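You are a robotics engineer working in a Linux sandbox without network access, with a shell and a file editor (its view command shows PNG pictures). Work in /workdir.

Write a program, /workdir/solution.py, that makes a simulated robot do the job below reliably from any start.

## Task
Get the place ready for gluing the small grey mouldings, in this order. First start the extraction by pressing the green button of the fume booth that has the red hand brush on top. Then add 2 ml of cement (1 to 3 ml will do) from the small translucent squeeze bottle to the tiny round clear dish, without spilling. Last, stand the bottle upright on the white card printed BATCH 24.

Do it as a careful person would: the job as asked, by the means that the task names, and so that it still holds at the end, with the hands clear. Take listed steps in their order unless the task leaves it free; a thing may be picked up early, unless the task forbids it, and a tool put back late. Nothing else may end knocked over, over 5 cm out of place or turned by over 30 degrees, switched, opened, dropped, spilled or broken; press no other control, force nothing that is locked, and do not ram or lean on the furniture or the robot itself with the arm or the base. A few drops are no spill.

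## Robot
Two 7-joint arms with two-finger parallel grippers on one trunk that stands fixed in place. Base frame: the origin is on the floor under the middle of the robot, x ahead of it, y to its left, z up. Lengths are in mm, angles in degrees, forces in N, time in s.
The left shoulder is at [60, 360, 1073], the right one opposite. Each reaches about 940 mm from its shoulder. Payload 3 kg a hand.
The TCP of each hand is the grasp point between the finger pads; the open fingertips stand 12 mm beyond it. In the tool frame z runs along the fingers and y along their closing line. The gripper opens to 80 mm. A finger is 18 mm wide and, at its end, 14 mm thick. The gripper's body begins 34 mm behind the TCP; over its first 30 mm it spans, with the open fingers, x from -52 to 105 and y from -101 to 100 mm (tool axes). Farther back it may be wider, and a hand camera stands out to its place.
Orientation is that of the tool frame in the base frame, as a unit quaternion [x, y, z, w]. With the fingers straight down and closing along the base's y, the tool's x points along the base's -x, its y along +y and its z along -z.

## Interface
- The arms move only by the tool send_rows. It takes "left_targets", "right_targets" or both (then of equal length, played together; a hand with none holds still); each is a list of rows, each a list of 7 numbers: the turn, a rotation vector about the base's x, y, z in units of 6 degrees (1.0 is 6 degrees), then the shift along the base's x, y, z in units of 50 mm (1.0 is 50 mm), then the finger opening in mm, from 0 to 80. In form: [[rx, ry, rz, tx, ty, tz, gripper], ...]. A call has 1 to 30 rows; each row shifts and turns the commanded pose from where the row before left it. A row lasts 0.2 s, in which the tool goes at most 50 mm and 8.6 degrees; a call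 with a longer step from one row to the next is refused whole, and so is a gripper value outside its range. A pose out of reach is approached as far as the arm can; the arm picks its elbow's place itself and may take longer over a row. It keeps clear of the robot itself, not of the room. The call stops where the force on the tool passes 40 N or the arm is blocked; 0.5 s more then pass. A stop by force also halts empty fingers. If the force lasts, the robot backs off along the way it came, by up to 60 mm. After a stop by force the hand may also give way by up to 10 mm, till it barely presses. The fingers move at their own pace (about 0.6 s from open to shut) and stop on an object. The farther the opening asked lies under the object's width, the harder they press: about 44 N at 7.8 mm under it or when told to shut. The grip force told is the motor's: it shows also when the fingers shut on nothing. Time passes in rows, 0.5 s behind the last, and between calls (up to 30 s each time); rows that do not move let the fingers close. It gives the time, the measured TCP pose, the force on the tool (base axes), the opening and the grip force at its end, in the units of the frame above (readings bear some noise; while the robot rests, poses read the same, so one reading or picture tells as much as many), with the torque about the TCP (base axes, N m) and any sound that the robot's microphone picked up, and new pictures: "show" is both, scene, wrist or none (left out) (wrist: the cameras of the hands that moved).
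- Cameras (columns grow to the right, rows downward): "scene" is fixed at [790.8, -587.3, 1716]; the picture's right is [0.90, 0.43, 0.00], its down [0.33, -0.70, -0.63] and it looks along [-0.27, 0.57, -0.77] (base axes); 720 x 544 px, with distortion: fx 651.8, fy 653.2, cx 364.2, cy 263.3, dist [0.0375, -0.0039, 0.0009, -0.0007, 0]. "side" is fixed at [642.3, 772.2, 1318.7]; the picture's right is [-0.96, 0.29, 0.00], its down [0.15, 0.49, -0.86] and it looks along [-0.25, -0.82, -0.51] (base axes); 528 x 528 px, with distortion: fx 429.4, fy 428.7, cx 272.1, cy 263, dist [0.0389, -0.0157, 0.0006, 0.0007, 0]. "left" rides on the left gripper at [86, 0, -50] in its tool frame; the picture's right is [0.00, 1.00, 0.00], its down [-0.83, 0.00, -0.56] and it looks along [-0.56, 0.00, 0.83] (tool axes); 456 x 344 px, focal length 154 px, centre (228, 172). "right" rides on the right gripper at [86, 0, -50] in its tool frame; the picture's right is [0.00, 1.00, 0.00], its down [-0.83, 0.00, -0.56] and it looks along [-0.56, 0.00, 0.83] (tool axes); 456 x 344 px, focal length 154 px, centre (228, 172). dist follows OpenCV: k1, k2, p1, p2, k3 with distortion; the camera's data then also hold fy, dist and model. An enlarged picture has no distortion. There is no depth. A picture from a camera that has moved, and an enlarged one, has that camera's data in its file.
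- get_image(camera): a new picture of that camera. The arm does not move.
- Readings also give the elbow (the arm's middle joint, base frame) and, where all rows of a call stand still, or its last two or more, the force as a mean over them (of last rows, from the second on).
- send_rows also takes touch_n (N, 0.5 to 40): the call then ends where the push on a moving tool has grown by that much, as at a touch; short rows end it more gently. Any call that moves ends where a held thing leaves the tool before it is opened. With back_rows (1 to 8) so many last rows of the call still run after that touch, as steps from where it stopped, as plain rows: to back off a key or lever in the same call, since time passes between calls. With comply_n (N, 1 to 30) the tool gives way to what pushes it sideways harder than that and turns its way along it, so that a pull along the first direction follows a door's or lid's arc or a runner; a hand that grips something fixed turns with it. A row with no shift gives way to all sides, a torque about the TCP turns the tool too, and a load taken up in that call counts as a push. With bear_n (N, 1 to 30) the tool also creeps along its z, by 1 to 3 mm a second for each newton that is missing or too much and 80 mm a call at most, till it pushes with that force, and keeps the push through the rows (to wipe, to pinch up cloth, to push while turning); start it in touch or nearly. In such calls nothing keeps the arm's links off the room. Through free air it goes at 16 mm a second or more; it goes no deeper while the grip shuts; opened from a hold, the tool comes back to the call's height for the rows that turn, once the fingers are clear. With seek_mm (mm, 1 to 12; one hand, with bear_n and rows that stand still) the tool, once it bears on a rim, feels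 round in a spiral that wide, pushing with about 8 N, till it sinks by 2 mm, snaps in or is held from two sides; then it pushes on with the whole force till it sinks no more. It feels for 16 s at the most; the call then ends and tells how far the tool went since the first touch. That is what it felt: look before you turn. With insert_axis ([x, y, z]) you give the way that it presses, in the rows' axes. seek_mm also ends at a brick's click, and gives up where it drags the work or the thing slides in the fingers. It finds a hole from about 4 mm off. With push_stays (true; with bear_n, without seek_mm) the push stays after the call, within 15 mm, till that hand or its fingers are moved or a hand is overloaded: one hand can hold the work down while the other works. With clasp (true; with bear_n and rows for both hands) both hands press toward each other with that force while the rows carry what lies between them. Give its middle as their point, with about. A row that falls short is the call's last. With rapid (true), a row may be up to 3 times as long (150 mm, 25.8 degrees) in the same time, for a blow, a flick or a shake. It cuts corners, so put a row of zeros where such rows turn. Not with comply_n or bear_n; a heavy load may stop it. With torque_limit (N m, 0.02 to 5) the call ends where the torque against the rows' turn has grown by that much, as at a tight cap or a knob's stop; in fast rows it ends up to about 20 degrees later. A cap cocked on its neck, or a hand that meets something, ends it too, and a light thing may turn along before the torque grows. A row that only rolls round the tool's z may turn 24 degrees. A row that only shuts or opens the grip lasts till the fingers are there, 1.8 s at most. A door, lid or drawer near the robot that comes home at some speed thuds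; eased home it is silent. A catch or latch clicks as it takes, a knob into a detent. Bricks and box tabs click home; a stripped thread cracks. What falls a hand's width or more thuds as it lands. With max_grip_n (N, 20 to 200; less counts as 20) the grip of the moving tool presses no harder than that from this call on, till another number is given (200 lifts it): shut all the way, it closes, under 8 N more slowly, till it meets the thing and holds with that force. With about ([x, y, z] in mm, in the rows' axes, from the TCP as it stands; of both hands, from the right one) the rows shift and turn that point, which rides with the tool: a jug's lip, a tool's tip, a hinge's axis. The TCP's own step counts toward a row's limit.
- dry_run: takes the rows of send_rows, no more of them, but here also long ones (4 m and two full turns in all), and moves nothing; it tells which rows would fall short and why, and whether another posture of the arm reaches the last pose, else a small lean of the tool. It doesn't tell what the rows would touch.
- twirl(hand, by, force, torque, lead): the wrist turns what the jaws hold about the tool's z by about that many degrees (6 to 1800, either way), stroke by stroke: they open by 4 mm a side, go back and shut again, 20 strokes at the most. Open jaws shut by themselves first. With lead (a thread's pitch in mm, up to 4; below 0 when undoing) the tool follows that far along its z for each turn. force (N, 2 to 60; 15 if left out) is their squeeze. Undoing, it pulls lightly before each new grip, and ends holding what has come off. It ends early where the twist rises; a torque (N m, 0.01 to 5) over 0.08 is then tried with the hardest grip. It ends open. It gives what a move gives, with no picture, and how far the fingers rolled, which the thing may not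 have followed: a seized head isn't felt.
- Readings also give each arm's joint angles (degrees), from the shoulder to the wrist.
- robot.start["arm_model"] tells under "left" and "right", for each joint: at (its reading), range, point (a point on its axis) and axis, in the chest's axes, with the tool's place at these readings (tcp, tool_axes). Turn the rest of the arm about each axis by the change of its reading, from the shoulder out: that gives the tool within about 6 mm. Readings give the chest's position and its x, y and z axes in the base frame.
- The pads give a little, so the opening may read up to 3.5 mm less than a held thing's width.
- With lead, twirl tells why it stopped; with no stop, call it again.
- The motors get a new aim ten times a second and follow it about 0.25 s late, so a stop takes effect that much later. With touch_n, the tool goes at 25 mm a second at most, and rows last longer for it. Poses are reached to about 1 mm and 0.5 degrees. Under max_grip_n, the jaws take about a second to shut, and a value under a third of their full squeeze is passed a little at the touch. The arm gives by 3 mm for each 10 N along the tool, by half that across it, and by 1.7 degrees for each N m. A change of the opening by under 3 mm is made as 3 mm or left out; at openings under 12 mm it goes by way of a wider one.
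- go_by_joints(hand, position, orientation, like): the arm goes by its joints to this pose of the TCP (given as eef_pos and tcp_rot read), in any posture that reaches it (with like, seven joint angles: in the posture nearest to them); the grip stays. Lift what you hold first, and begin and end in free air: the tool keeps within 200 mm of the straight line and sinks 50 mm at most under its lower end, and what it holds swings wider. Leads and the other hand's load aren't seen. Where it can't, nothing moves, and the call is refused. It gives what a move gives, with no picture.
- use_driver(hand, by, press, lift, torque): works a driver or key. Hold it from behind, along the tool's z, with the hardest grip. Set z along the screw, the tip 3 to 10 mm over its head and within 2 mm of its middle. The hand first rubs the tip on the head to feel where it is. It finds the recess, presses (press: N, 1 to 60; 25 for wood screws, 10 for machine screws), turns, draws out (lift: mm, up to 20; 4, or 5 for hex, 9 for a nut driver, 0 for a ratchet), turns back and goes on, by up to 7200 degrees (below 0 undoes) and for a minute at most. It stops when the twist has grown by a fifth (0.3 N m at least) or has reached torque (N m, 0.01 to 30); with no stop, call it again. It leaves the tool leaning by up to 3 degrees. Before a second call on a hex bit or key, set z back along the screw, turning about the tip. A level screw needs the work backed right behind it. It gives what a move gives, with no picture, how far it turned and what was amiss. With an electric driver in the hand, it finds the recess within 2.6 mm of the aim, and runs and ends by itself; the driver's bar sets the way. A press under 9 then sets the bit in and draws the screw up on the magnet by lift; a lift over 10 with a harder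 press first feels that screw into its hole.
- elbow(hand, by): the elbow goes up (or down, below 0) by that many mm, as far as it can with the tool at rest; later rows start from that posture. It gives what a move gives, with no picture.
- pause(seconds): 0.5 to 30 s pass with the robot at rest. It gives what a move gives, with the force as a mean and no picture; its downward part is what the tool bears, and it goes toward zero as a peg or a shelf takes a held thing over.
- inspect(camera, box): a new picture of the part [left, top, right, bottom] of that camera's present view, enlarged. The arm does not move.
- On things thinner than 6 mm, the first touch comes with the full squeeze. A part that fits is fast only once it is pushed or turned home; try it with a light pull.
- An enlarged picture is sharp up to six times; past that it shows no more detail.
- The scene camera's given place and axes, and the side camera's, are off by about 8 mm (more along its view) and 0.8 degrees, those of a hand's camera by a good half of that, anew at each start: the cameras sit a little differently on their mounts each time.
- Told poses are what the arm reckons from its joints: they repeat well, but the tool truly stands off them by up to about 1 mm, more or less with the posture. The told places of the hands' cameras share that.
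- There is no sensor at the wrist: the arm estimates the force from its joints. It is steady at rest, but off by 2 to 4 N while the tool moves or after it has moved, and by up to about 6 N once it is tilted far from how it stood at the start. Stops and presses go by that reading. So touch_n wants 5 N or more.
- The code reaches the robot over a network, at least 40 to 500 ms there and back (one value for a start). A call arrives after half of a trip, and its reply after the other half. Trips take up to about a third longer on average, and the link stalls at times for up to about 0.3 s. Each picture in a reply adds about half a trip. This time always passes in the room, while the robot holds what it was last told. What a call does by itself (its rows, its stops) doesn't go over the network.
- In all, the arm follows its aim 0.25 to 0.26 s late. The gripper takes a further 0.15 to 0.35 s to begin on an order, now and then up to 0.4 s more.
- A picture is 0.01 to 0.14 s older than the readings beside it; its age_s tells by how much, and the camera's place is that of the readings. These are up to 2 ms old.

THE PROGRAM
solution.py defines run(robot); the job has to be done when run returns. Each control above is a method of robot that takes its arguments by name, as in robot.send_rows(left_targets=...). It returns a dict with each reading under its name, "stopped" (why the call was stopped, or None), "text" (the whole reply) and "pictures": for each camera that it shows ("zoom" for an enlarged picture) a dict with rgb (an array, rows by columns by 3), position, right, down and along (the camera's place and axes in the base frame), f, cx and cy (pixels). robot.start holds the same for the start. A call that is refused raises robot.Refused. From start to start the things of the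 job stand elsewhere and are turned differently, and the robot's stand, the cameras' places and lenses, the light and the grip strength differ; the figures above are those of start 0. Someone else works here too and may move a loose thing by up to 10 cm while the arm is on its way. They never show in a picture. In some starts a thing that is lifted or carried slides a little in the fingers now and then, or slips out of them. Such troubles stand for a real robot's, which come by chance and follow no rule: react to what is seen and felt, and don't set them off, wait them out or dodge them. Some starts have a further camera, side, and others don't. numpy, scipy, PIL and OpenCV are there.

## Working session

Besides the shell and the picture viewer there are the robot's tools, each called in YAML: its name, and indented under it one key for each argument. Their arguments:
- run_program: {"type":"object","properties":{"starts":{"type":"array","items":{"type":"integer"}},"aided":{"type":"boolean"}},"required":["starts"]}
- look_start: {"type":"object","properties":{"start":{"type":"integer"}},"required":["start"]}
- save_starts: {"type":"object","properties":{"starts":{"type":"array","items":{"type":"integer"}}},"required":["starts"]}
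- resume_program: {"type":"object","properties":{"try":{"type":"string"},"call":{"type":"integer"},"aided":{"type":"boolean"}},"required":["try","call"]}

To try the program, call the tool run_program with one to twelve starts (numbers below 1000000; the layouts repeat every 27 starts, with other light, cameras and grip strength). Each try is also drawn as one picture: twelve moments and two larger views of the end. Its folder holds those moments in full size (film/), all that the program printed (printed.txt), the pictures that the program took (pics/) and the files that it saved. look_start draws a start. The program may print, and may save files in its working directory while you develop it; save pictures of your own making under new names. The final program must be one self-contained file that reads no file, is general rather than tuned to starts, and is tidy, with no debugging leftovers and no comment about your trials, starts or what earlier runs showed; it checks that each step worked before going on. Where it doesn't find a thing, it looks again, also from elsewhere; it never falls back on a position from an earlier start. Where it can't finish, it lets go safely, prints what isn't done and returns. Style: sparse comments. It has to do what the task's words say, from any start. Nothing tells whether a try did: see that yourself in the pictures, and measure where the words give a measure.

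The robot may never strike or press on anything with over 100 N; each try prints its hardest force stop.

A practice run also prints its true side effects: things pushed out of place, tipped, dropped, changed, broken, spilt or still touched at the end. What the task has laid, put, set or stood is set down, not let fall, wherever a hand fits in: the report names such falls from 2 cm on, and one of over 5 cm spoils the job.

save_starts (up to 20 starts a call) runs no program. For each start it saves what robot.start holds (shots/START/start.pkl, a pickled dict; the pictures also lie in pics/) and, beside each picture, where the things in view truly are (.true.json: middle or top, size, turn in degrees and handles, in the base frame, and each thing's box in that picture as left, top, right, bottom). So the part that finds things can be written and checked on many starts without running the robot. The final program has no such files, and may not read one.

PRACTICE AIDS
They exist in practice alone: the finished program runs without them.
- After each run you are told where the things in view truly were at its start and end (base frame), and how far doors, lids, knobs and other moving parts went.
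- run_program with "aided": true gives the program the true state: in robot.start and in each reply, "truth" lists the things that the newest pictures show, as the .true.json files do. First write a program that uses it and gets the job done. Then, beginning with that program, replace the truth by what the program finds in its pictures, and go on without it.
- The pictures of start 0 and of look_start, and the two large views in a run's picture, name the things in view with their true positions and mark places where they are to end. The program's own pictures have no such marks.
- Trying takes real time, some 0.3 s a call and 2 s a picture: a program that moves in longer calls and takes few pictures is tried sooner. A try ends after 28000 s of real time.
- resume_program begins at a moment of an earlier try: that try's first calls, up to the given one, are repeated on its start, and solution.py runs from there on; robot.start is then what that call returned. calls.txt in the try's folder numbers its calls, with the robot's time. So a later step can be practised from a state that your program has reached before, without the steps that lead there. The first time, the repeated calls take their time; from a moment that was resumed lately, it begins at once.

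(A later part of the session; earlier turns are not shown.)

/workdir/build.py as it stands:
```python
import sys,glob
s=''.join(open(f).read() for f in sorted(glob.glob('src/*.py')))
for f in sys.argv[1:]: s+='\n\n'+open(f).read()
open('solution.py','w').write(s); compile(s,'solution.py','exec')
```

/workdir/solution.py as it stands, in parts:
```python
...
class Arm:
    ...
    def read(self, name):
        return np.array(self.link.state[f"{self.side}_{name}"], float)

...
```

```bash
cd /workdir && cat src/c_camera.py src/d_find.py
```

```text
class View:
    """A hand camera's picture, with the camera's corrected place and axes."""

    def __init__(self, rgb, f, centre, position, axes):
        self.rgb, self.f, self.centre, self.position, self.axes = rgb, f, centre, position, axes
        self.hide_hand = True

    def reframed(self, origin, frame, hide_hand=True):
        """The same view in a world where the frame stands on the bench."""
        view = View(self.rgb, self.f, self.centre, (self.position - origin) @ frame + BENCH * UP, self.axes @ frame)
        view.hide_hand = hide_hand
        return view

    def project(self, points):
        local = (points - self.position) @ self.axes.T
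        return self.centre + self.f * local[..., :2] / np.maximum(local[..., 2:], 1e-3)

    def ray(self, pixels):
        local = (np.asarray(pixels, float) - self.centre) / self.f
        ray = local @ self.axes[:2] + self.axes[2]
        return ray / np.linalg.norm(ray, axis=-1, keepdims=True)

    def hit(self, pixels, z):
        ray = self.ray(pixels)
        return self.position + ray * (z - self.position[2]) / ray[..., 2:]

    def sample(self, points):
        """The colours at a grid of points, and which of them are in view and clear of the hand."""
        pixels = self.project(points).astype(np.float32)
        inside = np.all((pixels > 0) & (pixels < np.array(self.rgb.shape[1::-1]) - 1), -1)
        spacings = np.linalg.norm(np.diff(pixels, axis=1), axis=-1)[inside[:, 1:]]
        blur = np.clip(0.45 * np.median(spacings), 0.3, 6) if spacings.size else 1.0
        smooth = cv2.GaussianBlur(self.rgb.astype(np.float32), None, blur)
        colours = cv2.remap(smooth, pixels[..., 0], pixels[..., 1], cv2.INTER_LINEAR, borderMode=cv2.BORDER_REPLICATE)
        across, down = np.moveaxis((pixels - self.centre) / self.f, -1, 0)
        hand = (down > 0.25) & ((np.abs(across) > 0.28) | (down > 0.85))
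        return colours, inside & ~(hand & self.hide_hand)


def slopes(colours):
    """The colours' relative change along the grid's two axes, as one complex number a channel."""
    image = np.log(colours + 10)
    first, second = (ndimage.gaussian_filter(image, (1, 1, 0), order) for order in ((1, 0, 0), (0, 1, 0)))
    return first + 1j * second


def polygon(corners, span):
    """A filled polygon on a grid that reaches so many cells from its middle."""
    blank = np.zeros((2 * span + 1, 2 * span + 1), np.uint8)
    return cv2.fillPoly(blank, [np.int32(16 * (corners + span))], 255, cv2.LINE_AA, 4).T[..., None]


def peak(scores):
    """The highest score and its place in the grid, between the cells."""
    cell = np.unravel_index(np.argmax(scores), scores.shape)
    place = np.array(cell, float)
    for axis, line in enumerate((scores[:, cell[1]], scores[cell[0]])):
        if 0 < cell[axis] < len(line) - 1:
            before, top, after = line[cell[axis] - 1:cell[axis] + 2]
            place[axis] += 0.5 * (before - after) / min(before - 2 * top + after, -1e-9)
    return scores[cell], place


# An open finger's pad as the camera sees it: mm across and down from the TCP, square to the sight.
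PAD = np.array([(39.6, -12.8), (50.5, -12.9), (54.7, 0.7), (45.9, 8.6), (38.2, 8.6), (36.9, 3.1),
                (37.8, 1.4), (36.0, -0.8), (35.7, -4.6), (36.7, -8.5), (38.7, -9.8), (38.4, -11.2)])


def mount_shift(view, tcp, tool):
    """How far the camera sits off its told place, in tool axes, by the open pads; None if unsure."""
    step, told = 0.25, view.position
    plane = np.array([tool[:, 1], np.cross(tcp - told, tool[:, 1]) / np.linalg.norm(tcp - told)])
    middle = PAD.mean(0)
    outline = slopes(300.0 - polygon((PAD - middle) / step, 60))[..., 0]
    outline /= np.abs(outline).sum()
    offsets = (np.moveaxis(np.indices((241, 241)), 0, -1) - 120) * step
    for _ in range(4):
        seen, scores = [], []
        for side in ([-1, 1], [1, 1]):
            edges = slopes(view.sample(tcp + (middle + offsets) * side @ plane)[0]).mean(-1)
            edges /= np.abs(edges) + 0.02
            score, cell = peak(signal.correlate(edges, outline, "same", "fft").real)
            seen.append((middle + (cell - 120) * step) * side)
            scores.append(score)
        scale = (seen[1][0] - seen[0][0]) / (2 * middle[0])
        view.position = tcp + middle[1] * plane[1] - (tcp + np.mean(seen, 0) @ plane - view.position) / scale
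    shift = (view.position - told) @ tool
    sure = min(scores) > 0.3 and abs(seen[0][1] - seen[1][1]) < 2.5 and np.linalg.norm(shift) < 25
    return shift if sure else None


class Camera:
    def __init__(self, arm):
        self.arm = arm
        self.whole = arm.link.robot.start["pictures"][arm.side]
        self.offset = (self.whole["position"] - arm.read("eef_pos")) @ arm.tool
        self.axes = np.array([self.whole[k] for k in ("right", "down", "along")]) @ arm.tool

    def view(self, picture):
        tool, centre = self.arm.tool, np.array([picture["cx"], picture["cy"]]) - 0.5
        position = self.arm.read("eef_pos") + tool @ self.offset
        return View(picture["rgb"], picture["f"], centre, position, self.axes @ tool.T)

    def calibrate(self):
        """Correct the camera's place on the hand, if the open pads stand out from what is behind them."""
        tcp, tool = self.arm.read("eef_pos"), self.arm.tool
        shift = mount_shift(self.look([tcp - 75 * tool[:, 1], tcp + 75 * tool[:, 1]]), tcp, tool)
        if shift is not None:
            self.offset = self.offset + shift
        return shift is not None

    def enlarge(self, box):
        box = [int(round(v)) for v in box]
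        return self.view(self.arm.link.call("inspect", camera=self.arm.side, box=box)["pictures"]["zoom"])

    def look(self, points=None):
        """A picture: the whole view, or the part round the points, enlarged."""
        side = self.arm.side
        if points is None:
            return self.view(self.arm.link.call("get_image", camera=side)["pictures"][side])
        size = np.array(self.whole["rgb"].shape[1::-1])
        pixels = np.clip(self.view(self.whole).project(np.asarray(points)), 0, size)
        low, high = pixels.min(0), pixels.max(0)
        half = size / 2 * np.clip(np.max((high - low) / size), 1 / 6, 1)
        middle = np.clip((low + high) / 2, half, size - half)
        return self.enlarge([*(middle - half), *(middle + half)])

    def panorama(self):
        """The view ahead of the fingers, put together from four threefold enlargements."""
        whole = self.view(self.whole)
        width, height = np.array(whole.rgb.shape[1::-1]) / 3
        size = int(6 * width - 24), int(6 * height - 24)
        f, centre = 3 * whole.f, 3 * (whole.centre - [width / 2 + 4, 1])
        canvas = np.zeros((*size[::-1], 3), np.float32)
        for top in (0, height - 4):
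            for left in (width / 2 + 2, 3 * width / 2 - 2):
                tile = self.enlarge([left, top, left + width, top + height])
                warp = np.c_[np.eye(2) * f / tile.f, centre - tile.centre * f / tile.f]
                part = cv2.warpAffine(tile.rgb + np.float32(1), warp, size, flags=cv2.INTER_CUBIC)
                filled = ndimage.binary_erosion(part.any(2), iterations=4, border_value=1)
                shared = filled & canvas.any(2)
                gain = np.median(canvas[shared] / np.maximum(part[shared], 1), 0) if shared.any() else 1.0
                canvas[filled] = part[filled] * gain
        canvas *= 150 / np.median(canvas)
        return View(np.clip(canvas, 0, 255).astype(np.uint8), f, centre, whole.position, whole.axes)

    def stance(self, target, distance, heading, pitch, lean=17.0):
        """The pose that has the target that far from the camera, so many degrees off the tool's z."""
        sight = attitude(heading, pitch - lean)[:, 2]
        return pose(target - distance * sight - attitude(heading, pitch) @ self.offset, heading, pitch)


def around(centre, reach, low=0.0, high=0.0):
    """Points that bound an upright cylinder on the bench."""
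    ring = on_bench(centre) + reach * flat(np.arange(0.0, 360.0, 30.0))
    return np.vstack([ring + low * UP, ring + high * UP])


# The booth, measured from its green button's face: ahead into the booth, to the left, over the bench.
BOOTH_FRONT, BOOTH_TOP, BOOTH_LINTEL = 8.0, 315.0, 240.0
BOOTH_SPAN, BOOTH_MOUTH = (-52.0, 665.0), (62.0, 636.0)
BENCH_MIDDLE = (-300.0, 450.0)
STATIONS = (((-390, 540), (-220, 370)), ((-250, 620), (-400, 330)), ((-170, 500), (-420, 720), (-300, 200)))
BUTTON_HEIGHT, BUTTON_RADIUS, BUTTON_DEPTH, STOP_ABOVE = 148.0, 14.0, 7.0, 87.0

# Round things as (height, radius) circles.
BOTTLE_RADIUS, BOTTLE_BORE, BOTTLE_SHOULDER, BOTTLE_TIP = 21.0, 20.1, 48.0, 83.0
BOTTLE_RINGS = ((1.5, BOTTLE_RADIUS), (BOTTLE_SHOULDER, BOTTLE_RADIUS), (68.5, 9.8), (BOTTLE_TIP, 2.75))
BOTTLE_PROFILE = np.array([(0, 18), (3, 21), (48, 21), (55, 18), (61.5, 9.8), (68.5, 9.8), (68.5, 4), (83, 2.75)])
NOZZLE_RADII = (1.6, 2.6)
DISH_RADIUS, DISH_BORE, DISH_TOP = 17.0, 15.2, 7.0
DISH_RINGS = ((DISH_TOP, DISH_RADIUS), (4.0, DISH_BORE))
CARD_SIZE, CARD_TOP = np.array([127.0, 76.0]), 2.0


def tints(colours):
    """Masks of the strongly red, green, blue and yellow parts."""
    hue, strength, value = np.moveaxis(cv2.cvtColor(colours.astype(np.float32), cv2.COLOR_RGB2HSV), -1, 0)
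    ranges = {"red": (0, 20, 0.5), "green": (150, 26, 0.45), "blue": (218, 20, 0.55), "yellow": (54, 14, 0.55)}
    return {name: (np.abs(wrap(hue - middle)) < width) & (strength > least) & (value > 30)
            for name, (middle, width, least) in ranges.items()}


def blobs(mask):
    _, _, stats, centres = cv2.connectedComponentsWithStats(mask.astype(np.uint8))
    return list(zip(centres[1:], stats[1:, cv2.CC_STAT_AREA]))


def hulls(mask, least):
    """The convex hulls of the mask's parts that have at least so many cells."""
    filled = np.zeros(mask.shape, np.uint8)
    for outline in cv2.findContours(mask.astype(np.uint8), cv2.RETR_EXTERNAL, cv2.CHAIN_APPROX_NONE)[0]:
        if cv2.contourArea(outline) >= least:
            cv2.fillConvexPoly(filled, cv2.convexHull(outline), 1)
    return filled > 0


def find_buttons(view):
    """The green buttons that have a red one above them."""
    masks, found = tints(view.rgb), []
    for pixel, area in blobs(masks["green"]):
        point = view.hit(pixel, BENCH + BUTTON_HEIGHT)
        depth = (point - view.position) @ view.axes[2]
        if depth < 50 or not 0.3 < area * (depth / view.f / BUTTON_RADIUS) ** 2 / np.pi < 2.5:
            continue
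        above = view.project(point + STOP_ABOVE * UP)
        if any(np.linalg.norm(red - above) < 25 * view.f / depth and 0.4 < size / area < 8
               for red, size in blobs(masks["red"])):
            found.append(point)
    return found


def room_heading(views, near):
    """Of the four ways in which the furniture's level edges run, the one nearest a heading."""
    headings, votes = near + np.arange(-45, 45, 0.1), 0.0
    for view in views:
        masks = tints(view.rgb)
        loose = ndimage.binary_dilation(masks["blue"] | masks["yellow"], iterations=int(view.f / 30))
        lines = cv2.createLineSegmentDetector().detect(cv2.cvtColor(view.rgb, cv2.COLOR_RGB2GRAY))[0].reshape(-1, 2, 2)
        ends = view.ray(lines[~ndimage.map_coordinates(loose, lines.mean(1).T[::-1], order=0)])
        normals = np.cross(ends[:, 0], ends[:, 1])
        lengths = np.linalg.norm(normals[:, :2], axis=1)
        off = wrap(headings[:, None] - bearing(normals.T), 90)
        votes = votes + np.exp(-0.5 * off ** 2) @ (lengths * (lengths > 0.05))
    return headings[np.argmax(votes)]


def level_grid(centre, reach, step, height=0.0):
    count = int(reach / step)
    offsets = (np.moveaxis(np.indices((2 * count + 1, 2 * count + 1)), 0, -1) - count) * step
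    return on_bench(centre, height) + np.pad(offsets, ((0, 0), (0, 0), (0, 1)))


def mouldings(colours, seen, step):
    """Where the mouldings, which are greener than the bench, hide what is behind them."""
    green = np.log(colours[..., 1] + 10) - np.log(colours[..., 0] + 10)
    light = colours.mean(-1)
    bench = np.median(green[seen & (light >= np.median(light[seen]))])
    mask = ndimage.gaussian_filter(green - bench, 0.5 / step) > 0.15
    return ndimage.binary_dilation(mask, iterations=max(1, round(1 / step)))


def ring_scores(view, points, radius, in_heap):
    """For each point of a level grid, how well edges follow a circle round it (1 at best)."""
    step = np.linalg.norm(points[0, 1] - points[0, 0])
    colours, seen = view.sample(points)
    if not seen.any():
        return np.zeros(seen.shape)
    bare = ~mouldings(colours, seen, step) if in_heap else np.ones_like(seen)
    edges = (slopes(colours) ** 2).sum(-1)
    size = np.abs(edges) + 1e-12
    weight = seen * bare * size / (size + 6 * np.percentile(size[seen], 30))
    span = int(radius / step) + 4
    x, y = np.indices((2 * span + 1, 2 * span + 1)) - span
    band = np.exp(-0.5 * ((np.hypot(x, y) - radius / step) / 0.8) ** 2)
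    band /= band.sum()
    radial = np.exp(-2j * np.arctan2(y, x))
    scores = np.mean([signal.fftconvolve(weight * (edges / size) ** n, band * radial ** n, "same").real
                      for n in range(1, 7 if in_heap else 4)], 0)
    return scores / np.maximum(1 - signal.fftconvolve(1.0 - bare, band, "same"), 0.45)


def round_scores(rings, view, centre, reach, step, in_heap=False):
    return np.mean([ring_scores(view, level_grid(centre, reach, step, height), radius, in_heap)
                    for height, radius in rings], 0)


def outline_scores(edges, corners, step, period):
    """For each cell, how well edges face into an outline round it: (best score, its turn)."""
    span = int(np.linalg.norm(corners, axis=1).max() / step) + 5
    best, turns = np.full(edges.shape, -1.0), np.zeros(edges.shape)
    for turn in np.arange(0.0, period, 2.5):
        turned = corners @ np.array([flat(turn), flat(turn + 90)])[:, :2]
        outline = slopes(polygon(turned / step, span) + 1e3)[..., 0]
        scores = signal.correlate(edges, outline / np.abs(outline).sum(), "same", "fft").real
        turns[scores > best] = turn
        best = np.maximum(best, scores)
    return best, turns


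def card_scores(view, centre, reach, step):
    """How well a bright rectangle of the card's size, with dark print on it, lies round each point."""
    colours, seen = view.sample(level_grid(centre, reach, step, CARD_TOP))
    edges = slopes(colours).mean(-1)
    corners = CARD_SIZE / 2 * np.array([(1, 1), (-1, 1), (-1, -1), (1, -1)])
    scores, _ = outline_scores(seen * edges / (np.abs(edges) + 0.02), corners, step, 180)
    grey = colours.mean(-1)
    ink = grey < 0.75 * ndimage.grey_closing(grey, int(9 / step) + 1)
    return scores * (ndimage.uniform_filter(1.0 * ink, int(CARD_SIZE[1] / step)) > 0.005)


def fallen_fit(view, centre, reach, step):
    """How well a lying bottle's bluish outline fits with its foot at each point, and its heading there."""
    colours, seen = view.sample(level_grid(centre, reach, step, BOTTLE_RADIUS))
    edges = slopes(colours) @ [-1.0, 0.0, 1.0]
    corners = np.vstack([BOTTLE_PROFILE, BOTTLE_PROFILE[::-1] * [1, -1]])
    return outline_scores(seen * edges / (np.abs(edges) + 0.006), corners, step, 360)


def best_place(scorer, view, centre, reach, step):
    score, cell = peak(scorer(view, centre, reach, step))
    return score, level_grid(centre, reach, step)[0, 0] + [*(cell * step), 0]


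def find_held(view):
    """The nozzle's tip and the shoulder's middle of a bottle seen from its tip; None if there is none."""
    def circles(height, radii, centre, reach, step):
        score, place = best_place(partial(round_scores, [(height, r) for r in radii]), view, centre, reach, step)
        return score, place + height * UP

    def nozzle(near, rises, reach, step):
        fits = [circles(near[2] - BENCH + rise, NOZZLE_RADII, near, reach, step) for rise in rises]
        return max(fits, key=lambda fit: fit[0])

    def bottle(guess):
        score, tip = nozzle(guess, np.arange(-3.5, 4, 0.5), 6, 0.08)
        roundness, shoulder = circles(tip[2] - BENCH - BOTTLE_TIP + BOTTLE_SHOULDER, [BOTTLE_BORE], tip, 38, 0.3)
        return score * roundness, (tip, shoulder)

    expected = on_bench([0, 0], BOTTLE_TIP)
    best = bottle(expected)
    if best[0] < 0.3:
        best = max(best, bottle(nozzle(expected, np.arange(-15, 10, 4), 20, 0.2)[1]), key=lambda fit: fit[0])
    return best[1] if best[0] > 0.16 else None


def wall_steps(view, centre, radius, heading, heights):
    """How steeply the red rises with the height on a round wall, about a heading."""
    wall = centre + radius * flat(heading + np.arange(-55, 55, 1.5))
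    red = np.log(view.sample(wall + heights[:, None, None] * UP)[0] + 10) @ [1.0, -0.35, -0.35]
    return np.median(ndimage.gaussian_filter(red, (5, 2), (1, 0)), 1)


def fill_level(view, bottle):
    """The cement's height in the bottle, from its surface's near and far edge; None if it isn't clear."""
    _, bottle = best_place(partial(round_scores, [(BOTTLE_TIP, r) for r in NOZZLE_RADII]), view, bottle, 6, 0.08)
    heights, away = np.arange(8.0, 38.0, 0.1), bearing(bottle - view.position)
    edges = np.array([wall_steps(view, bottle, BOTTLE_BORE, away, heights),
                      -wall_steps(view, bottle, BOTTLE_BORE, away + 180, heights)])
    both = ndimage.gaussian_filter1d(np.maximum(edges, 0), 6).prod(0)
    edges *= np.abs(heights - heights[np.argmax(both)]) < 1.4
    return heights[edges.argmax(1)].mean() if edges.max(1).min() > 0.0008 else None


def rim_centre(view, dish):
    return best_place(partial(round_scores, [(DISH_TOP, DISH_RADIUS)]), view, dish, DISH_RADIUS + 5, 0.15)[1]


def dish_level(view, dish):
    """The bluish cement's height on the dish's far wall; None if it isn't clear."""
    grid = level_grid(dish, 24, 0.5, 5.0)
    colours, seen = view.sample(grid)
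    bare, radii = ~mouldings(colours, seen, 0.5), np.linalg.norm((grid - dish)[..., :2], axis=-1)
    blue = np.log(colours[..., 2] + 10) - np.log(colours[..., 0] + 10)
    inside, outside = (blue[bare & (np.abs(radii - DISH_RADIUS - off) < 2)] for off in (-4.5, 4.5))
    tint = np.median(inside) - np.median(outside) if inside.size and outside.size else 0.0
    heights = np.arange(2.0, 10.0, 0.1)
    steps = wall_steps(view, dish, DISH_BORE, bearing(dish - view.position), heights)
    clear = tint > 0.08 and steps.max() > 0.003 and bare[radii < DISH_RADIUS].mean() > 0.93
    return heights[np.argmax(steps)] if clear else None


def clutter(view, points):
    """Where small dark things lie on the bench, among a level grid of points."""
    colours, seen = view.sample(points)
    red = colours[..., 0].astype(np.uint8)
    dark = (red < 0.76 * cv2.medianBlur(red, 61)) | tints(colours)["red"]
    return ndimage.binary_opening(dark & seen, np.ones((2, 2)))


# How to score a thing; its radius and height; the grid's step from afar and from near; the least
# score from near; how many places are worth a look.
Kind = namedtuple("Kind", "scorer radius top coarse fine least guesses")
KINDS = {"bottle": Kind(partial(round_scores, BOTTLE_RINGS), BOTTLE_RADIUS, BOTTLE_TIP, 1.0, 0.4, 0.26, 3),
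         "fallen": Kind(lambda *grid: fallen_fit(*grid)[0], BOTTLE_TIP, 2 * BOTTLE_RADIUS, 2.0, 0.8, 0.53, 3),
         "card": Kind(card_scores, 74.0, CARD_TOP, 2.0, 1.0, 0.45, 2),
         "dish": Kind(partial(round_scores, DISH_RINGS, in_heap=True), DISH_RADIUS, DISH_TOP, 1.0, 0.3, 0.26, 12)}
```

```bash
cd /workdir && sed -n 1,330p src/e_job.py
```

```text
GRIPS = ((66.0, 38.0), (63.0, 41.0))  # the hand's pitch, and the TCP's height on the bottle
CARRY, FIRM = 20.0, 20.0  # the foot's height on the way; the grip's force
LOOK_TILT, DRY_TILT, READY_TILT, WET_TILT = 38.0, 80.0, 95.5, 101.5  # cement comes from about 99 degrees on
POUR_SHORT = 11.0  # the nozzle stays so far short of the dish's middle, as the jet carries on
ML_PER_NEWTON, DISH_ML_PER_MM, BOTTLE_ML_PER_MM = 0.06, 0.73, 1.5
WETTED_ML = 0.25  # the shaken cement stands that much higher on the bottle's wall
DOSE, LEAST_DOSE = 2.0, 1.2
BLIND_DOSE, PORTION = 1.6, 0.85  # mouldings that hide the dish's level may also take up room in it
HEADINGS = np.arange(0.0, 360.0, 15.0)
STANCES = [(heading, tilt) for heading in HEADINGS for tilt in (0, 5, 10, 20)]
STANCE_BONUS = [-1.5 * tilt for _, tilt in STANCES]


class Hold:
    """How the bottle sits in the hand: the pitch at which it is upright, and its foot in tool axes."""

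    def __init__(self, pitch, foot, bias=None, readings=()):
        self.pitch, self.foot, self.bias, self.readings = pitch, foot, bias, readings
        self.axes = attitude(0.0, pitch)
        self.tip = foot + BOTTLE_TIP * self.axes[2]
        self.middle = (foot + self.tip) / 2

    def pose(self, point, heading, tilt=0.0, along=0.0):
        """The hand's pose that has the bottle's axis, so far above its foot, at the point."""
        pitch = self.pitch - tilt
        return pose(point - attitude(heading, pitch) @ (self.foot + along * self.axes[2]), heading, pitch)

    def place(self, arm):
        return arm.read("eef_pos") + arm.tool @ self.foot

    def balls(self):
        ring = flat(np.arange(0.0, 360.0, 45.0))
        points = np.vstack([radius * ring + height * UP for height, radius in BOTTLE_RINGS])
        return np.c_[self.foot + points @ self.axes, np.zeros(len(points))]

    def measured(self, arm):
        """The hold as the camera shows it now; None if it shows no bottle."""
        tcp, tool = arm.read("eef_pos"), arm.tool
        view = arm.camera.look(tcp + 1.2 * self.balls()[:, :3] @ tool.T)
        found = find_held(view.reframed(self.place(arm), tool @ self.axes.T, hide_hand=False))
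        if found is None:
            return None
        tip, shoulder = (self.foot + (point - BENCH * UP) @ self.axes for point in found)
        seen = np.degrees(np.arctan2(tip[0] - shoulder[0], shoulder[2] - tip[2]))
        sight = (tip - arm.camera.offset) / np.linalg.norm(tip - arm.camera.offset)
        # A standing bottle shows the camera's bias, unless it leans; readings count once the tip has jumped.
        bias, readings = self.bias, self.readings
        if bias is None:
            bias, readings = (seen - self.pitch, ()) if abs(seen - self.pitch) < 3.5 else (0.0, (seen,))
        elif abs(np.cross(tip - self.tip, sight)[1]) > 0.45:
            readings = (seen - bias,)
        elif readings:
            readings += (seen - bias,)
        pitch = np.median(readings or self.pitch)
        return Hold(pitch, tip - BOTTLE_TIP * attitude(0.0, pitch)[2], bias, readings)

    def shift_to(self, other):
        return max(np.linalg.norm(other.foot - self.foot), np.linalg.norm(other.tip - self.tip))


class Pump:
    """Easing the grip lets air into the bottle, and shutting it drives cement out by the force's rise."""
    EASED, HIGHEST_EASED = 12.6, 14.5  # the gripper ignores a smaller stroke; a larger one overshoots the dish

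    def __init__(self, arm):
        self.arm, self.stiffness, self.width = arm, 5.5, float(arm.read("opening"))

    def ease(self):
        for tolerance in (1.9, 1.9, 2.2, 2.6, 3.0, 3.5):
            eased = self.arm.fingers(self.width - self.EASED / self.stiffness, 5)
            if self.EASED - tolerance < eased < self.HIGHEST_EASED:
                return eased
            self.stiffness *= np.clip(eased / self.EASED, 0.6, 1.5) ** 0.75
            self.arm.fingers(SHUT, 6)
        raise Slid("the grip could not be eased")


def resting(point, tilt):
    """The middle of the foot of a tilted bottle whose rim rests at the point's height."""
    return point + BOTTLE_RADIUS * np.sin(np.radians(tilt)) * UP


def grasp_route(point, heading, tilt, pitch, height):
    """Three poses up to a bottle that stands or lies with its foot at the point, and two that lift it."""
    hold, (ahead, _, down) = Hold(pitch, -height * attitude(0.0, pitch)[2]), attitude(heading, -tilt).T
    foot = resting(point, tilt)
    return ([hold.pose(foot - back * ahead - up * down, heading, tilt) for back, up in ((100, 40), (36, 22), (0, 0))]
            + [hold.pose(resting(point, left) + CARRY * UP, heading, left) for left in (tilt, tilt / 2)])


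def over_dish(hold, dish, heading, lift, tilt):
    """The nozzle over the dish; the farther the bottle is tilted, the closer it comes to the bench."""
    c, s = np.cos(np.radians(tilt)), np.sin(np.radians(tilt))
    resting_height = max(r * s + (BOTTLE_TIP - h) * c for h, r in BOTTLE_RINGS)
    height = resting_height + 3.5 + 0.3 * max(READY_TILT + 3 - tilt, 0) + lift
    return hold.pose(dish - POUR_SHORT * flat(heading) + height * UP, heading, tilt, BOTTLE_TIP)


def pour_route(hold, dish, come, heading, lift, tilts=()):
    """From upright before the dish, by a half tilt for a last look, to the nozzle over it."""
    return [hold.pose(dish - 85 * flat(come) + CARRY * UP, come),
            hold.pose(dish - 45 * flat(come) + 99 * UP, come, LOOK_TILT, BOTTLE_TIP),
            *(over_dish(hold, dish, heading, lift, tilt) for tilt in (LOOK_TILT, 55, 70, DRY_TILT, *tilts))]


def set_route(hold, point, heading, tilt):
    """From before the point to just over it; a bottle that leans a little rights itself."""
    foot = resting(point, tilt)
    return [hold.pose(foot - back * flat(heading) + up * UP, heading, tilt)
            for back, up in ((80, CARRY), (0, CARRY), (0, 5))]


def carry_leads(start, goal):
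    """Ways with the bottle low over the bench: straight, swerving, or a little higher."""
    middle = (start + goal) / 2
    shifts = [np.zeros(3), 25 * UP] + [size * flat(a) for a in (0.0, 90.0, 180.0, 270.0) for size in (70, 150)]
    return [[middle + [*shift, 0, 0], goal] for shift in shifts]


class Job:
    def __init__(self, robot):
        self.link, self.obstacles = Link(robot), Obstacles()
        self.arms = [Arm(self.link, side, self.obstacles) for side in ("right", "left")]
        cells, shoulder = self.obstacles.cells, self.arms[1].shoulder
        trunk = (cells[..., 0] < shoulder[0] + 100) & (np.abs(cells[..., 1]) < shoulder[1] + 100)
        self.obstacles.put("robot", trunk, 390)
        self.obstacles.put("unseen", np.ones(Obstacles.SHAPE, bool), 90)
        self.arm, self.places = self.arms[0], dict.fromkeys(("bottle", "card", "dish"), np.full(3, np.inf))
        self.button = self.facing = self.pump = self.taken = self.came = self.lying = self.view = None
        self.fill, self.tilt = None, WET_TILT
        self.clicked, self.given, self.pumped, self.gauged = False, 0.0, 0.0, True

    def rest(self, arm, turn=0.0, pitch=0.0):
        arm.reach([pose([400, np.copysign(470, arm.shoulder[1]), BENCH + 460], 180 + turn, pitch)])

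    # The extraction

    def start_extraction(self):
        for arm in self.arms:
            self.calibrate(arm)
        self.find_booth()
        self.press_button()

    def calibrate(self, arm):
        for turn, pitch in ((0, -35), (30, -35), (-30, -25), (0, 0)):
            self.rest(arm, turn, pitch)
            if arm.camera.calibrate():
                return
        print(f"The {arm.side} hand's camera is used at its told place.")

    def booth_point(self, ahead, left, height=0.0):
        return on_bench(self.button + ahead * flat(self.facing) + left * flat(self.facing + 90), height)

    def booth_cells(self):
        return [(self.obstacles.cells - self.button[:2]) @ flat(self.facing + a)[:2] for a in (0, 90)]

    def map_booth(self):
        ahead, left = self.booth_cells()
        plan = (ahead > BOOTH_FRONT) & (left > BOOTH_SPAN[0]) & (left < BOOTH_SPAN[1])
        mouth = (ahead < 150) & (left > BOOTH_MOUTH[0]) & (left < BOOTH_MOUTH[1])
        self.obstacles.put("booth", plan & ~mouth, BOOTH_TOP)
        self.obstacles.put("lintel", plan, BOOTH_TOP, BOOTH_LINTEL)
        self.obstacles.put("sill", plan, 24)

    def find_booth(self):
        right, left = self.arms
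        for arm, turn in ((right, 0), (right, -55), (right, -25), (left, 0), (left, 55), (right, 30), (right, -85)):
            self.rest(arm, turn, -35)
            view = arm.camera.look()
            for self.button in find_buttons(view):
                self.facing = room_heading([view], bearing(self.button))
                if self.sight_button(arm, 60) and self.brush_on_top(arm):
                    return self.map_booth()
        raise Failure("no booth with a green button and a red brush on top was found")

    def sight_button(self, arm, reach):
        view = arm.camera.look([self.button + (STOP_ABOVE + reach) * UP, self.button - reach * UP])
        for point in find_buttons(view):
            if gap(point, self.button) < 2 * reach:
                self.button = point - BUTTON_DEPTH * flat(self.facing)
                return True
        return False

    def brush_on_top(self, arm):
        step = 2.0
        top = level_grid(self.booth_point(340, np.mean(BOOTH_SPAN)), 300, step, BOOTH_TOP + 50)
        colours, _ = arm.camera.look(top[::50, ::50].reshape(-1, 3)).sample(top)
        return tints(colours)["red"].sum() * step ** 2 > 1500

    def press_button(self):
        self.arm = arm = min(self.arms, key=lambda a: gap(a.shoulder, self.button))
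        inward, fingertip = flat(self.facing), np.array([6.0, 0.0, 12.0])

        def stroke(heading, pitch):
            touch = self.button - attitude(heading, pitch) @ fingertip
            return [pose(touch + shift, heading, pitch) for shift in (30 * UP - 95 * inward, -22 * inward, 4 * inward)]

        def press(force):
            options = [(turn, pitch) for turn in (0, -10, 10, -20, 20) for pitch in (75, 69)]
            bonus = [-abs(turn) / 5 - (75 - pitch) / 3 for turn, pitch in options]
            plans = [stroke(self.facing + turn, pitch) for turn, pitch in options]
            _, way, _ = arm.choose(plans, bonus, skip=("booth", "lintel"))
            arm.go(way)
            if not self.sight_button(arm, 40):
                return self.find_booth()
            self.map_booth()
            back, near, home = stroke(*way[-1, 3:])
            arm.go([near], step=25)
            reply = arm.go([home + [*(12 * inward), 0, 0]], step=2, touch_n=force)
            self.clicked = "click" in str(reply.get("heard"))
            arm.go([near, back], step=25)

        for force in (12, 16, 20, 20):
            arm.fingers(SHUT)
            with suppress(Stopped):
                press(force)
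            if self.clicked:
                arm.opening = OPEN
                return self.rest(arm)
        raise Failure("the green button did not click")

    # Finding the things on the bench

    def survey(self, stations):
        """Views down on the bench from places before the booth, given as (ahead, left)."""
        arm, views = self.arm, []
        options = [(turn, pitch) for turn in (0, -20, 20, -50, 50) for pitch in (17, 5)]
        for station in stations:
            target = self.booth_point(*station)
            try:
                arm.reach([arm.camera.stance(target, 450, self.facing + 180 + turn, pitch) for turn, pitch in options],
                          bonus=[-abs(turn) / 5 - (17 - pitch) / 3 for turn, pitch in options])
            except NoWay:
                continue
            views.append(arm.camera.panorama())
        return views

    def map_bench(self, views):
        def level(height):
            return np.dstack([self.obstacles.cells, np.full(Obstacles.SHAPE, BENCH + height)])

        ahead, left = self.booth_cells()
        known = (ahead > -80) & (left > BOOTH_MOUTH[0]) & (left < BOOTH_MOUTH[1])
        for name, tint, top in (("tray", "yellow", 23), ("bin", "blue", 85)):
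            samples = [view.sample(level(top)) for view in views]
            self.obstacles.put(name, hulls(np.any([tints(c)[tint] & seen for c, seen in samples], 0), 60), top)
        known |= np.any([seen for _, seen in samples], 0)
        self.obstacles.put("unseen", ~ndimage.binary_dilation(known, iterations=8), 90)
        self.obstacles.put("clutter", np.any([clutter(view, level(6)) for view in views], 0), 12)

    def visits(self, name, views):
        """Take the camera over the likeliest places for the thing in the views, one after the other."""
        if not views:
            return
        arm, kind, middle, reach = self.arm, KINDS[name], self.booth_point(*BENCH_MIDDLE), 420
        grid = level_grid(middle, reach, kind.coarse)
        scores = np.array([kind.scorer(view, middle, reach, kind.coarse) for view in views])
        scores = (scores.max(0) + scores.sum(0) / np.maximum(sum(view.sample(grid)[1] for view in views), 1)) / 2
        scores[self.obstacles.distance(grid, ("tray", "bin", "sill", "bottle")) == 0] = 0
        for _ in range(kind.guesses):
            guess = grid[np.unravel_index(np.argmax(scores), scores.shape)]
            scores[np.linalg.norm(grid - guess, axis=-1) < kind.radius + 10] = 0
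            try:
                arm.reach([arm.camera.stance(guess, 200 + kind.top, heading, pitch)
                           for heading in HEADINGS[::2] for pitch in (30, 12)])
            except NoWay:
                continue
            yield guess

    def search(self, name, views=None):
        """Find the thing anywhere on the bench: from high up, then close over each likely place."""
        self.forget(name)
        for stations in STATIONS:
            views = views or self.survey(stations)
            if any(self.sight(name, guess) for guess in self.visits(name, views)):
                return
            if name == "bottle" and any(self.sight_fallen(guess) for guess in self.visits("fallen", views)):
                return
            views = None
        raise Failure(f"the {name} was not found")

    def sight_fallen(self, near):
        """Look for the bottle lying with its foot near a point, and note where its nozzle points."""
        kind = KINDS["fallen"]
        area = near, kind.radius + 25, kind.fine
        scores, headings = fallen_fit(self.arm.camera.look(around(near, kind.radius + 15, high=kind.top)), *area)
        best = np.unravel_index(np.argmax(scores), scores.shape)
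        if scores[best] > kind.least:
            self.note("bottle", level_grid(*area)[best])
            self.lying = headings[best]
        return scores[best] > kind.least

    def sight(self, name, near):
        """Look for the thing near a point, from where the hand is, and note its place."""
        kind = KINDS[name]
        on_card = name == "bottle" and gap(near, self.places["card"]) < CARD_SIZE[1] / 2 + 15
        base = CARD_TOP * on_card
        view = self.arm.camera.look(around(near, kind.radius + 18, base, base + kind.top))
        self.view = view.reframed(on_bench([0, 0], base), np.eye(3))
        score, place = best_place(kind.scorer, self.view, near, kind.radius + 45, kind.fine)
        # Less is asked of a thing that shows up just where it was before.
        found = score > kind.least * (0.65 if gap(place, self.places[name]) < 6 else 1.0)
        if found:
            self.note(name, place + base * UP)
        return found

    def note(self, name, place):
        self.places[name] = place
        self.obstacles.layers.pop("lost " + name, None)
        if name == "bottle":
            self.lying = None
        if name != "dish":
            self.obstacles.erase("clutter", self.obstacles.disc(place, BOTTLE_RADIUS + 9))
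        if name != "card":
            self.obstacles.put(name, self.obstacles.disc(place, KINDS[name].radius + 2), KINDS[name].top + 1)

    def forget(self, name):
        """Rise clear of whatever stands on the bench, as the thing may be anywhere."""
        here = self.arm.pose
        self.obstacles.layers.pop(name, None)
        if here[2] < BENCH + 150:
            goals = [pose(on_bench(here, 150) - back * flat(self.facing), *here[3:]) for back in (0, 50, 100)]
            self.arm.reach(goals, bonus=[0, -5, -10], leads=straight)
        self.obstacles.put("lost " + name, np.ones(Obstacles.SHAPE, bool), KINDS[name].top + 3)

    def still_there(self, name, tolerance):
        """Whether the thing is seen where it was; if not, its new place is found, with the hand empty."""
        expected, held = self.places[name], self.arm.hold
```

```bash
cd /workdir && sed -n 331,620p src/e_job.py; cat dev.py x4.py
```

```text
        if self.sight(name, expected):
            return gap(self.places[name], expected) <= tolerance
        if held:
            self.put_back()
        self.search(name)
        if held:
            self.pick_up()
        return False

    # Handling the bottle

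    def with_bottle(self, action):
        """Take the bottle if need be and do the action; after a slide or a slip, take it anew and go on."""
        for _ in range(6):
            try:
                try:
                    if not self.arm.hold:
                        self.pick_up()
                    return action()
                except Slid:
                    self.stand_aside()
            except Stopped:
                self.arm.fingers(SHUT if self.arm.hold else OPEN, 6)
            except Slipped:
                self.let_go()
                self.search("bottle")
        raise Failure("the bottle kept slipping, or the arm kept being stopped")

    def let_go(self):
        self.arm.hold = None
        self.arm.fingers(OPEN, 5)

    def check_hold(self, limit=7.0):
        """Note how the bottle sits in the hand, and see that it has not slid since it was taken."""
        arm = self.arm
        hold = arm.hold.measured(arm) or arm.hold.measured(arm)
        if hold is None:
            raise Slid("the bottle is not seen in the fingers")
        arm.hold = hold
        if self.taken.shift_to(hold) > limit or abs(arm.read("opening") - self.pump.width) > 2:
            raise Slid("the bottle moved in the fingers")

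    def carry(self, way):
        """Follow the way in short legs, so that a bottle which has slid is not dragged far."""
        arm = self.arm
        path = arm.path(way, 20, 6)
        feet = np.vstack([arm.pose, path])
        feet = feet[:, :3] + attitude(feet[:, 3], feet[:, 4]) @ arm.hold.foot
        travel = np.cumsum(np.linalg.norm(np.diff(feet, axis=0), axis=1))
        for leg in np.split(path, np.flatnonzero(np.diff(travel // 45)) + 1):
            arm.go(leg, step=25)
            self.check_hold()

    def pick_up(self):
        arm = self.arm
        for _ in range(5):
            tilt, headings = (0.0, HEADINGS) if self.lying is None else (90.0, [self.lying])
            grips = [(heading, tilt, *grip) for heading in headings for grip in GRIPS]
            bonus = [-8.0 * (grip[2:] != GRIPS[0]) for grip in grips]
            plans = [grasp_route(self.places["bottle"], *grip) for grip in grips]
            index, way, _ = arm.choose(plans, bonus, skip=("bottle",))
            arm.go(way)
            if not tilt and not self.still_there("bottle", 8):
                continue
            place = self.places["bottle"]
            if not (tilt or self.given or self.fill):
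                self.fill = fill_level(self.view, place)
            route = grasp_route(place, way[-1, 3], *grips[index][1:])
            arm.go(route[1:3], step=15)
            planned = Hold(arm.pose[4] + tilt, (resting(place, tilt) - arm.read("eef_pos")) @ arm.tool)
            seen = planned.measured(arm)
            if seen is None or np.linalg.norm(seen.middle - planned.middle) > 7 or abs(seen.pitch - planned.pitch) > 12:
                arm.go(route[1::-1], step=15)
                if tilt:
                    self.search("bottle")
                continue
            arm.hold, self.taken, self.came = seen, seen, way[-1, 3]
            self.obstacles.layers.pop("bottle")
            arm.fingers(SHUT, 8, max_grip_n=FIRM)
            self.pump = Pump(arm)
            arm.go(route[3:], step=10, turn=5)
            return self.check_hold()
        raise Failure("the bottle could not be picked up")

    def stand_aside(self):
        """Stand the bottle where it has come down, or on the nearest bare spot back toward its old place."""
        arm = self.arm
        if arm.read("opening") < 12:
            raise Slipped("the fingers are empty")
        foot, home = arm.hold.place(arm), self.places["bottle"]
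        tilt = arm.hold.pitch - arm.pose[4]
        if foot[2] < BENCH + 10 and abs(tilt) < 18:
            return self.lower(on_bench(foot), arm.pose[3], tilt)
        spots = np.linspace(on_bench(foot), home, 8)
        bare = self.obstacles.distance(spots, ("clutter", "dish", "tray", "bin", "sill")) > BOTTLE_RADIUS + 10
        spot = next((spot for spot in spots[bare] if gap(spot, self.places["card"]) > 100), home)
        plans = [set_route(arm.hold, spot, *option)[1:] for option in STANCES]
        index, way, _ = arm.choose(plans, STANCE_BONUS, carry_leads, skip=("clutter",))
        arm.go(way, step=25, turn=6)
        self.lower(spot, way[-1, 3], STANCES[index][1])

    def lower(self, point, heading, tilt):
        """Set the bottle down by touch, draw back, and see where it stands."""
        arm = self.arm
        for force in (7, 10, 14):
            arm.go([set_route(arm.hold, point, heading, tilt)[-1] - [0, 0, 7, 0, 0]], step=2, touch_n=force)
            arm.hold = arm.hold.measured(arm) or arm.hold
            if arm.pose[2] < set_route(arm.hold, point, heading, tilt)[-1][2]:
                break
        self.let_go()
        self.note("bottle", point)
        first, *backs = (arm.pose + [*(up * UP - back * flat(heading)), 0, 0]
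                         for back, up in ((36, 22), (100, 40), (70, 70), (40, 110)))
        arm.go([first], step=15)
        with suppress(NoWay):
            arm.reach(backs, bonus=[0, -10, -20], leads=straight)
        if not self.sight("bottle", point):
            self.search("bottle")

    # The cement

    def add_cement(self):
        self.arm = min(self.arms, key=lambda a: gap(a.shoulder, self.booth_point(*BENCH_MIDDLE)))
        views = self.survey(STATIONS[0])
        if not views:
            raise Failure("the bench could not be looked over")
        self.facing = room_heading(views, self.facing)
        self.map_booth()
        self.map_bench(views)
        # The bottle may be moved meanwhile, so it is looked at again before the hand comes down.
        for name in ("bottle", "card", "dish", "bottle"):
            self.search(name, views)
        for _ in range(6):
            self.with_bottle(self.pour)
            if not self.gauged:
                self.with_bottle(self.put_back)
                self.count_by_fill()
            if self.given >= LEAST_DOSE:
                return
            self.tilt += 1.5 * (self.given < self.pumped / 2)
        raise Failure(f"only about {self.given:.1f} ml were added")

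    def put_back(self):
        """Stand the bottle where it was taken, if possible from the same side."""
        arm, home = self.arm, self.places["bottle"]
        bonus = np.add(STANCE_BONUS, [-abs(wrap(heading - self.came)) / 8 for heading, _ in STANCES])
        index, way, _ = arm.choose([set_route(arm.hold, home, *option)[1:] for option in STANCES], bonus, carry_leads)
        self.carry(way)
        self.lower(home, way[-1, 3], STANCES[index][1])

    def count_by_fill(self):
        """Where the dish didn't show what it got, weigh the count against what the standing bottle has lost."""
        self.link.call("pause", seconds=4)
        seen = self.fill and self.sight("bottle", self.places["bottle"])
        fill = seen and fill_level(self.view, self.places["bottle"])
        if fill:
            lost = (self.fill - fill) * BOTTLE_ML_PER_MM + WETTED_ML
            self.given, self.gauged = np.clip((self.given + lost) / 2, lost - 0.4, lost + 0.4), True

    def plan_pour(self):
        """The way to the dish, the poses over it and the nozzle's lift; in a tight spot, from a finer choice."""
        arm, tilts = self.arm, (90, READY_TILT, self.tilt + 0.5)
        for step, swings, lifts in ((15, (0, -35, 35), (0, 4, 8)), (5, (0, -35, 35, -70, 70), (2, 5, 8, 12, 16))):
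            options = [(heading + swing, heading, lift)
                       for heading in range(0, 360, step) for swing in swings for lift in lifts]
            plans = [pour_route(arm.hold, self.places["dish"], *option, tilts) for option in options]
            try:
                index, way, rest = arm.choose(plans, [-abs(a - b) / 12 - 2 * lift for a, b, lift in options],
                                              carry_leads, opening=self.pump.width)
                return way, rest, options[index][2]
            except NoWay:
                self.check_hold(limit=2.5)
        raise NoWay("the bottle cannot be brought over the dish")

    def pour(self):
        arm = self.arm
        for _ in range(8):
            if self.given >= BLIND_DOSE:
                return
            hold = arm.hold
            way, rest, lift = self.plan_pour()
            come, heading = way[-1, 3], rest[-1, 3]
            self.carry(way)
            arm.go(rest[:2], step=15, turn=5)
            self.check_hold()
            if hold.shift_to(arm.hold) > 4 or not self.still_there("dish", 6):
                continue
            route = pour_route(arm.hold, self.places["dish"], come, heading, lift)
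            arm.go(route[2:], step=10, turn=4)
            finished = self.dose(heading, lift)
            arm.go(route[-2::-1], step=10, turn=5)
            if finished:
                return
            self.check_hold()
        raise Failure(f"only about {self.given:.1f} ml were added")

    def dose(self, heading, lift):
        """Dip till there is enough or the count needs a check; False if the dish or the held bottle has moved."""
        arm, planned, before, pumped = self.arm, self.arm.hold, self.given, self.pumped
        view = self.view_dish()
        if view is None:
            return False
        dish = rim_centre(view, self.places["dish"])
        first, shown, unseen = self.gauged and dish_level(view, dish), before, 0
        goal = DOSE if first else min(before + PORTION, BLIND_DOSE)
        for _ in range(10):
            eased = self.pump.ease()
            seen = arm.hold.measured(arm)
            if view is None or seen is None or planned.shift_to(seen) > 3:
                arm.fingers(SHUT, 6)
                return False
            arm.hold = seen
            gain = ML_PER_NEWTON * max(self.dip(heading, lift) - eased, 0)
            self.given, self.pumped, unseen = self.given + gain, self.pumped + gain, unseen + 1
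            view = self.view_dish()
            level = first and view and dish_level(view, dish)
            if level:
                self.given = before + (level - first) * DISH_ML_PER_MM
                gain, shown, unseen = (self.given - shown) / unseen, self.given, 0
            self.gauged = not unseen and shown - before > self.pumped - pumped - 1.4
            # A first thin film hides the level, and so does a dish that is brim full.
            doubt = not self.gauged and (level or shown - before > 1.05)
            if doubt or self.given + min(gain, 1.2) / 2 >= goal:
                break
        return True

    def dip(self, heading, lift):
        """Squeeze in one brief dip, since cement may run by itself while the nozzle points down."""
        arm, ready = self.arm, self.tilt - (WET_TILT - READY_TILT)
        down = [*np.linspace(DRY_TILT, ready, 6)[1:], ready, ready]
        wet = [self.tilt - 0.3 * (row % 2) for row in range(5)]
        path = [over_dish(arm.hold, self.places["dish"], heading, lift, tilt)
                for tilt in (*down, *wet, *np.linspace(ready, DRY_TILT, 5))]
        arm.follow(np.array(path), shut_from=len(down) + 2)
        return float(arm.read("grip_force"))

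    def view_dish(self):
        """A view of the dish once the cement has settled; None if the dish is no longer under the nozzle."""
        dish, kind = self.places["dish"], KINDS["dish"]
        self.link.call("pause", seconds=2.5)
        view = self.arm.camera.look(around(dish, DISH_RADIUS + 7, high=DISH_TOP))
        score, place = best_place(kind.scorer, view, dish, 2 * DISH_RADIUS, kind.fine)
        return view if score > kind.least / 3 and gap(place, dish) < 5 else None

    # The card

    def stand_bottle(self):
        for _ in range(3):
            self.with_bottle(self.set_on_card)
            if self.lying is None and gap(self.places["bottle"], self.places["card"]) < 15:
                return self.rest(self.arm)
        raise Failure("the bottle did not stay on the middle of the card")

    def set_on_card(self):
        arm = self.arm
        for _ in range(5):
            plans = [set_route(arm.hold, self.places["card"] + CARD_TOP * UP, *option) for option in STANCES]
            index, way, _ = arm.choose(plans, STANCE_BONUS, carry_leads)
            hold = arm.hold
            self.carry(way)
            if hold.shift_to(arm.hold) < 4 and self.still_there("card", 8):
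                stance = self.places["card"] + CARD_TOP * UP, way[-1, 3], STANCES[index][1]
                self.carry(set_route(arm.hold, *stance)[1:2])
                return self.lower(*stance)
        raise Failure("the card did not stay in its place")

    def give_up(self):
        """Stand the bottle down if it is held, let go, and take the hand away."""
        for action in [self.stand_aside] * bool(self.arm.hold) + [self.let_go, partial(self.rest, self.arm)]:
            try:
                action()
            except Failure as failure:
                print(f"While clearing the hand: {failure}.")


def run(robot):
    job = Job(robot)
    steps = [("starting the extraction", job.start_extraction), ("adding the cement", job.add_cement),
             ("standing the bottle on the card", job.stand_bottle)]
    for index, (_, step) in enumerate(steps):
        try:
            step()
        except Failure as failure:
            print(f"Not done: {', '.join(name for name, _ in steps[index:])}; {failure}.")
            return job.give_up()
    print(f"Done: the extraction is on, about {job.given:.1f} ml were added, and the bottle stands on the card.")


import pickle as _pk
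np.set_printoptions(precision=1, suppress=True, linewidth=200)
TRUTH = {}
_call = Link.call
def _note(reply):
    T = reply.get('truth') or []
    for t in (T['things'] if isinstance(T, dict) else T): TRUTH[t['name']] = t
def _call2(self, control, **a):
    r = _call(self, control, **a); _note(r); return r
Link.call = _call2
def thing(k):
    for n, t in TRUTH.items():
        if k in n: return t
_N = [0]
def keep(name, view, arm=None, **more):
    _N[0] += 1
    d = dict(rgb=view.rgb, position=view.position, axes=view.axes, f=view.f, centre=view.centre, truth={k: thing(k) for k in ('green start button of the left', 'bottle', 'dish', 'card')}, **more)
    if arm: d.update(tcp=arm.read('eef_pos'), tool=arm.tool, opening=float(arm.read('opening')), side=arm.side)
    _pk.dump(d, open(f'{_N[0]:02d}_{name}.pkl', 'wb'))
# logging wrappers round the real program (works aided or not)
LOG=[]
def _t(s): return f"{s.link.state['time']:.0f}"
_look=Camera.look
def look(s,points=None): s.last=v=_look(s,points); return v
Camera.look=look
_bp=best_place
def best_place(*a):
    r=_bp(*a); _bp.last=r; return r
_sight=Job.sight
def sight(s,name,near):
    ok=_sight(s,name,near); sc,p=_bp.last; t=thing(name); keep(name,s.arm.camera.last,s.arm,near=near,score=sc,place=p)
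    print(f"{_t(s)} {name[0]}{'' if ok else ' NO'} {sc:.2f}", f"e{gap(p,t['centre']):.1f}" if t else p[:2], f"d{gap(p,near):.0f}" if gap(p,near)>6 else '',end='| '); return ok
Job.sight=sight
_meas=Hold.measured
def measured(s,arm):
    h=_meas(s,arm); keep('hold',arm.camera.last,arm,hold=(s.pitch,s.foot))
    print('h NO|' if h is None else f"h{s.shift_to(h):.1f} p{h.pitch:.0f} {h.foot}|" if s.shift_to(h)>2.5 else f'j{h.pitch-s.pitch:+.1f} ' if len(h.readings)==1 else '.',end=''); return h
Hold.measured=measured
_surv=Job.survey
def survey(s,st):
    vs=_surv(s,st); [keep('survey',v,s.arm) for v in vs]; print('survey',end='| '); return vs
Job.survey=survey
_fing=Arm.fingers
def fingers(s,o,rows=4,**k):
    f=_fing(s,o,rows,**k)
    if s.hold: print(f'{f:.1f}' if o==0 else f'({f:.1f})',end=' ')
    return f
Arm.fingers=fingers
_sq=Job.dose
def dose(s,*t):
    print('\nDOSE h%.0f l%d'%t,end=' '); r=_sq(s,*t); print(f"given {s.given:.2f}/{s.pumped:.2f}",end='| '); return r
_dip=Job.dip
def dip(s,*a): f=_dip(s,*a); print(f'>{f:.1f}',end=' '); return f
Job.dip=dip
Job.dose=dose
_go=Arm.go
def go(s,route,step=40.,turn=7.,**k):
    st={a:b for a,b in s.link.state.items() if a!='pictures'}; p0=s.pose; q0=s.read('joint angles')
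    try: r=_go(s,route,step,turn,**k)
    except Failure as f:
        print('EXC',f,'from',p0,q0,'to',np.array(route)[-1],'at',s.pose,s.read('joint angles'),s.read('force'),s.read('opening'),end='| ')
        _pk.dump(dict(state=st,end={a:b for a,b in s.link.state.items() if a!='pictures'},route=route,start=s.link.robot.start,layers=s.obstacles.layers,places=JOB[0].places,side=s.side),open('exc%d.dat'%_N[0],'wb')); raise
    if step==2 and s.hold: print('touch' if r['stopped'] else 'notouch',f"{s.pose[2]-route[0][2]-2:.1f}",end='| ')
    return r
Arm.go=go
JOB=[]; _init=Job.__init__
def init(s,robot): _note(robot.start); _init(s,robot); JOB.append(s)
Job.__init__=init
_cal=Camera.calibrate
def calibrate(s):
    o=s.offset; ok=_cal(s)
    if not ok: print('CAL NO',end='| '); keep('pads',s.last,s.arm)
    return ok
Camera.calibrate=calibrate
_cl=dish_level
def dish_level(v,dish):
    l=_cl(v,dish); print('L',l and round(l,1),end='| '); return l
_vd=Job.view_dish
def view_dish(s):
    v=_vd(s); keep('level',s.arm.camera.last,s.arm,place=s.places['dish'],tilt=s.tilt); print('' if v else 'GONE|',end=''); return v
Job.view_dish=view_dish
_ch=Arm.choose
def choose(s,*a,**k):
    try: return _ch(s,*a,**k)
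    except NoWay:
        if s.hold or k.get('skip')==('bottle',): _pk.dump(dict(state={k:v for k,v in s.link.state.items() if k!='pictures'},start=s.link.robot.start,layers=s.obstacles.layers,hold=s.hold and s.hold.__dict__,places=JOB[0].places,plans=a[0],side=s.side),open('noway.dat','wb')); print('NOWAY',end='| ')
        raise
Arm.choose=choose
_sa=Job.stand_aside
def stand_aside(s): print('ASIDE',end='| '); _sa(s)
Job.stand_aside=stand_aside
_fl=fill_level
def fill_level(v,p):
    f=_fl(v,p); s=JOB[0]; print('FILL',f and (round(f,2) if not s.fill else 'lost %.2f'%((s.fill-f)*1.5+.25)),end='| '); return f
_rest=Job.rest
def rest(s,arm,*a):
    if s.given>0 and s.fill and not arm.hold:
        g=s.given; s.count_by_fill(); s.given=g
    _rest(s,arm,*a)
Job.rest=rest
```

```bash
cd /workdir && python build.py dev.py x4.py && python -c "import ast;ast.parse(open('solution.py').read())" && cp -r src src_v7
```

```text
(no output)
```

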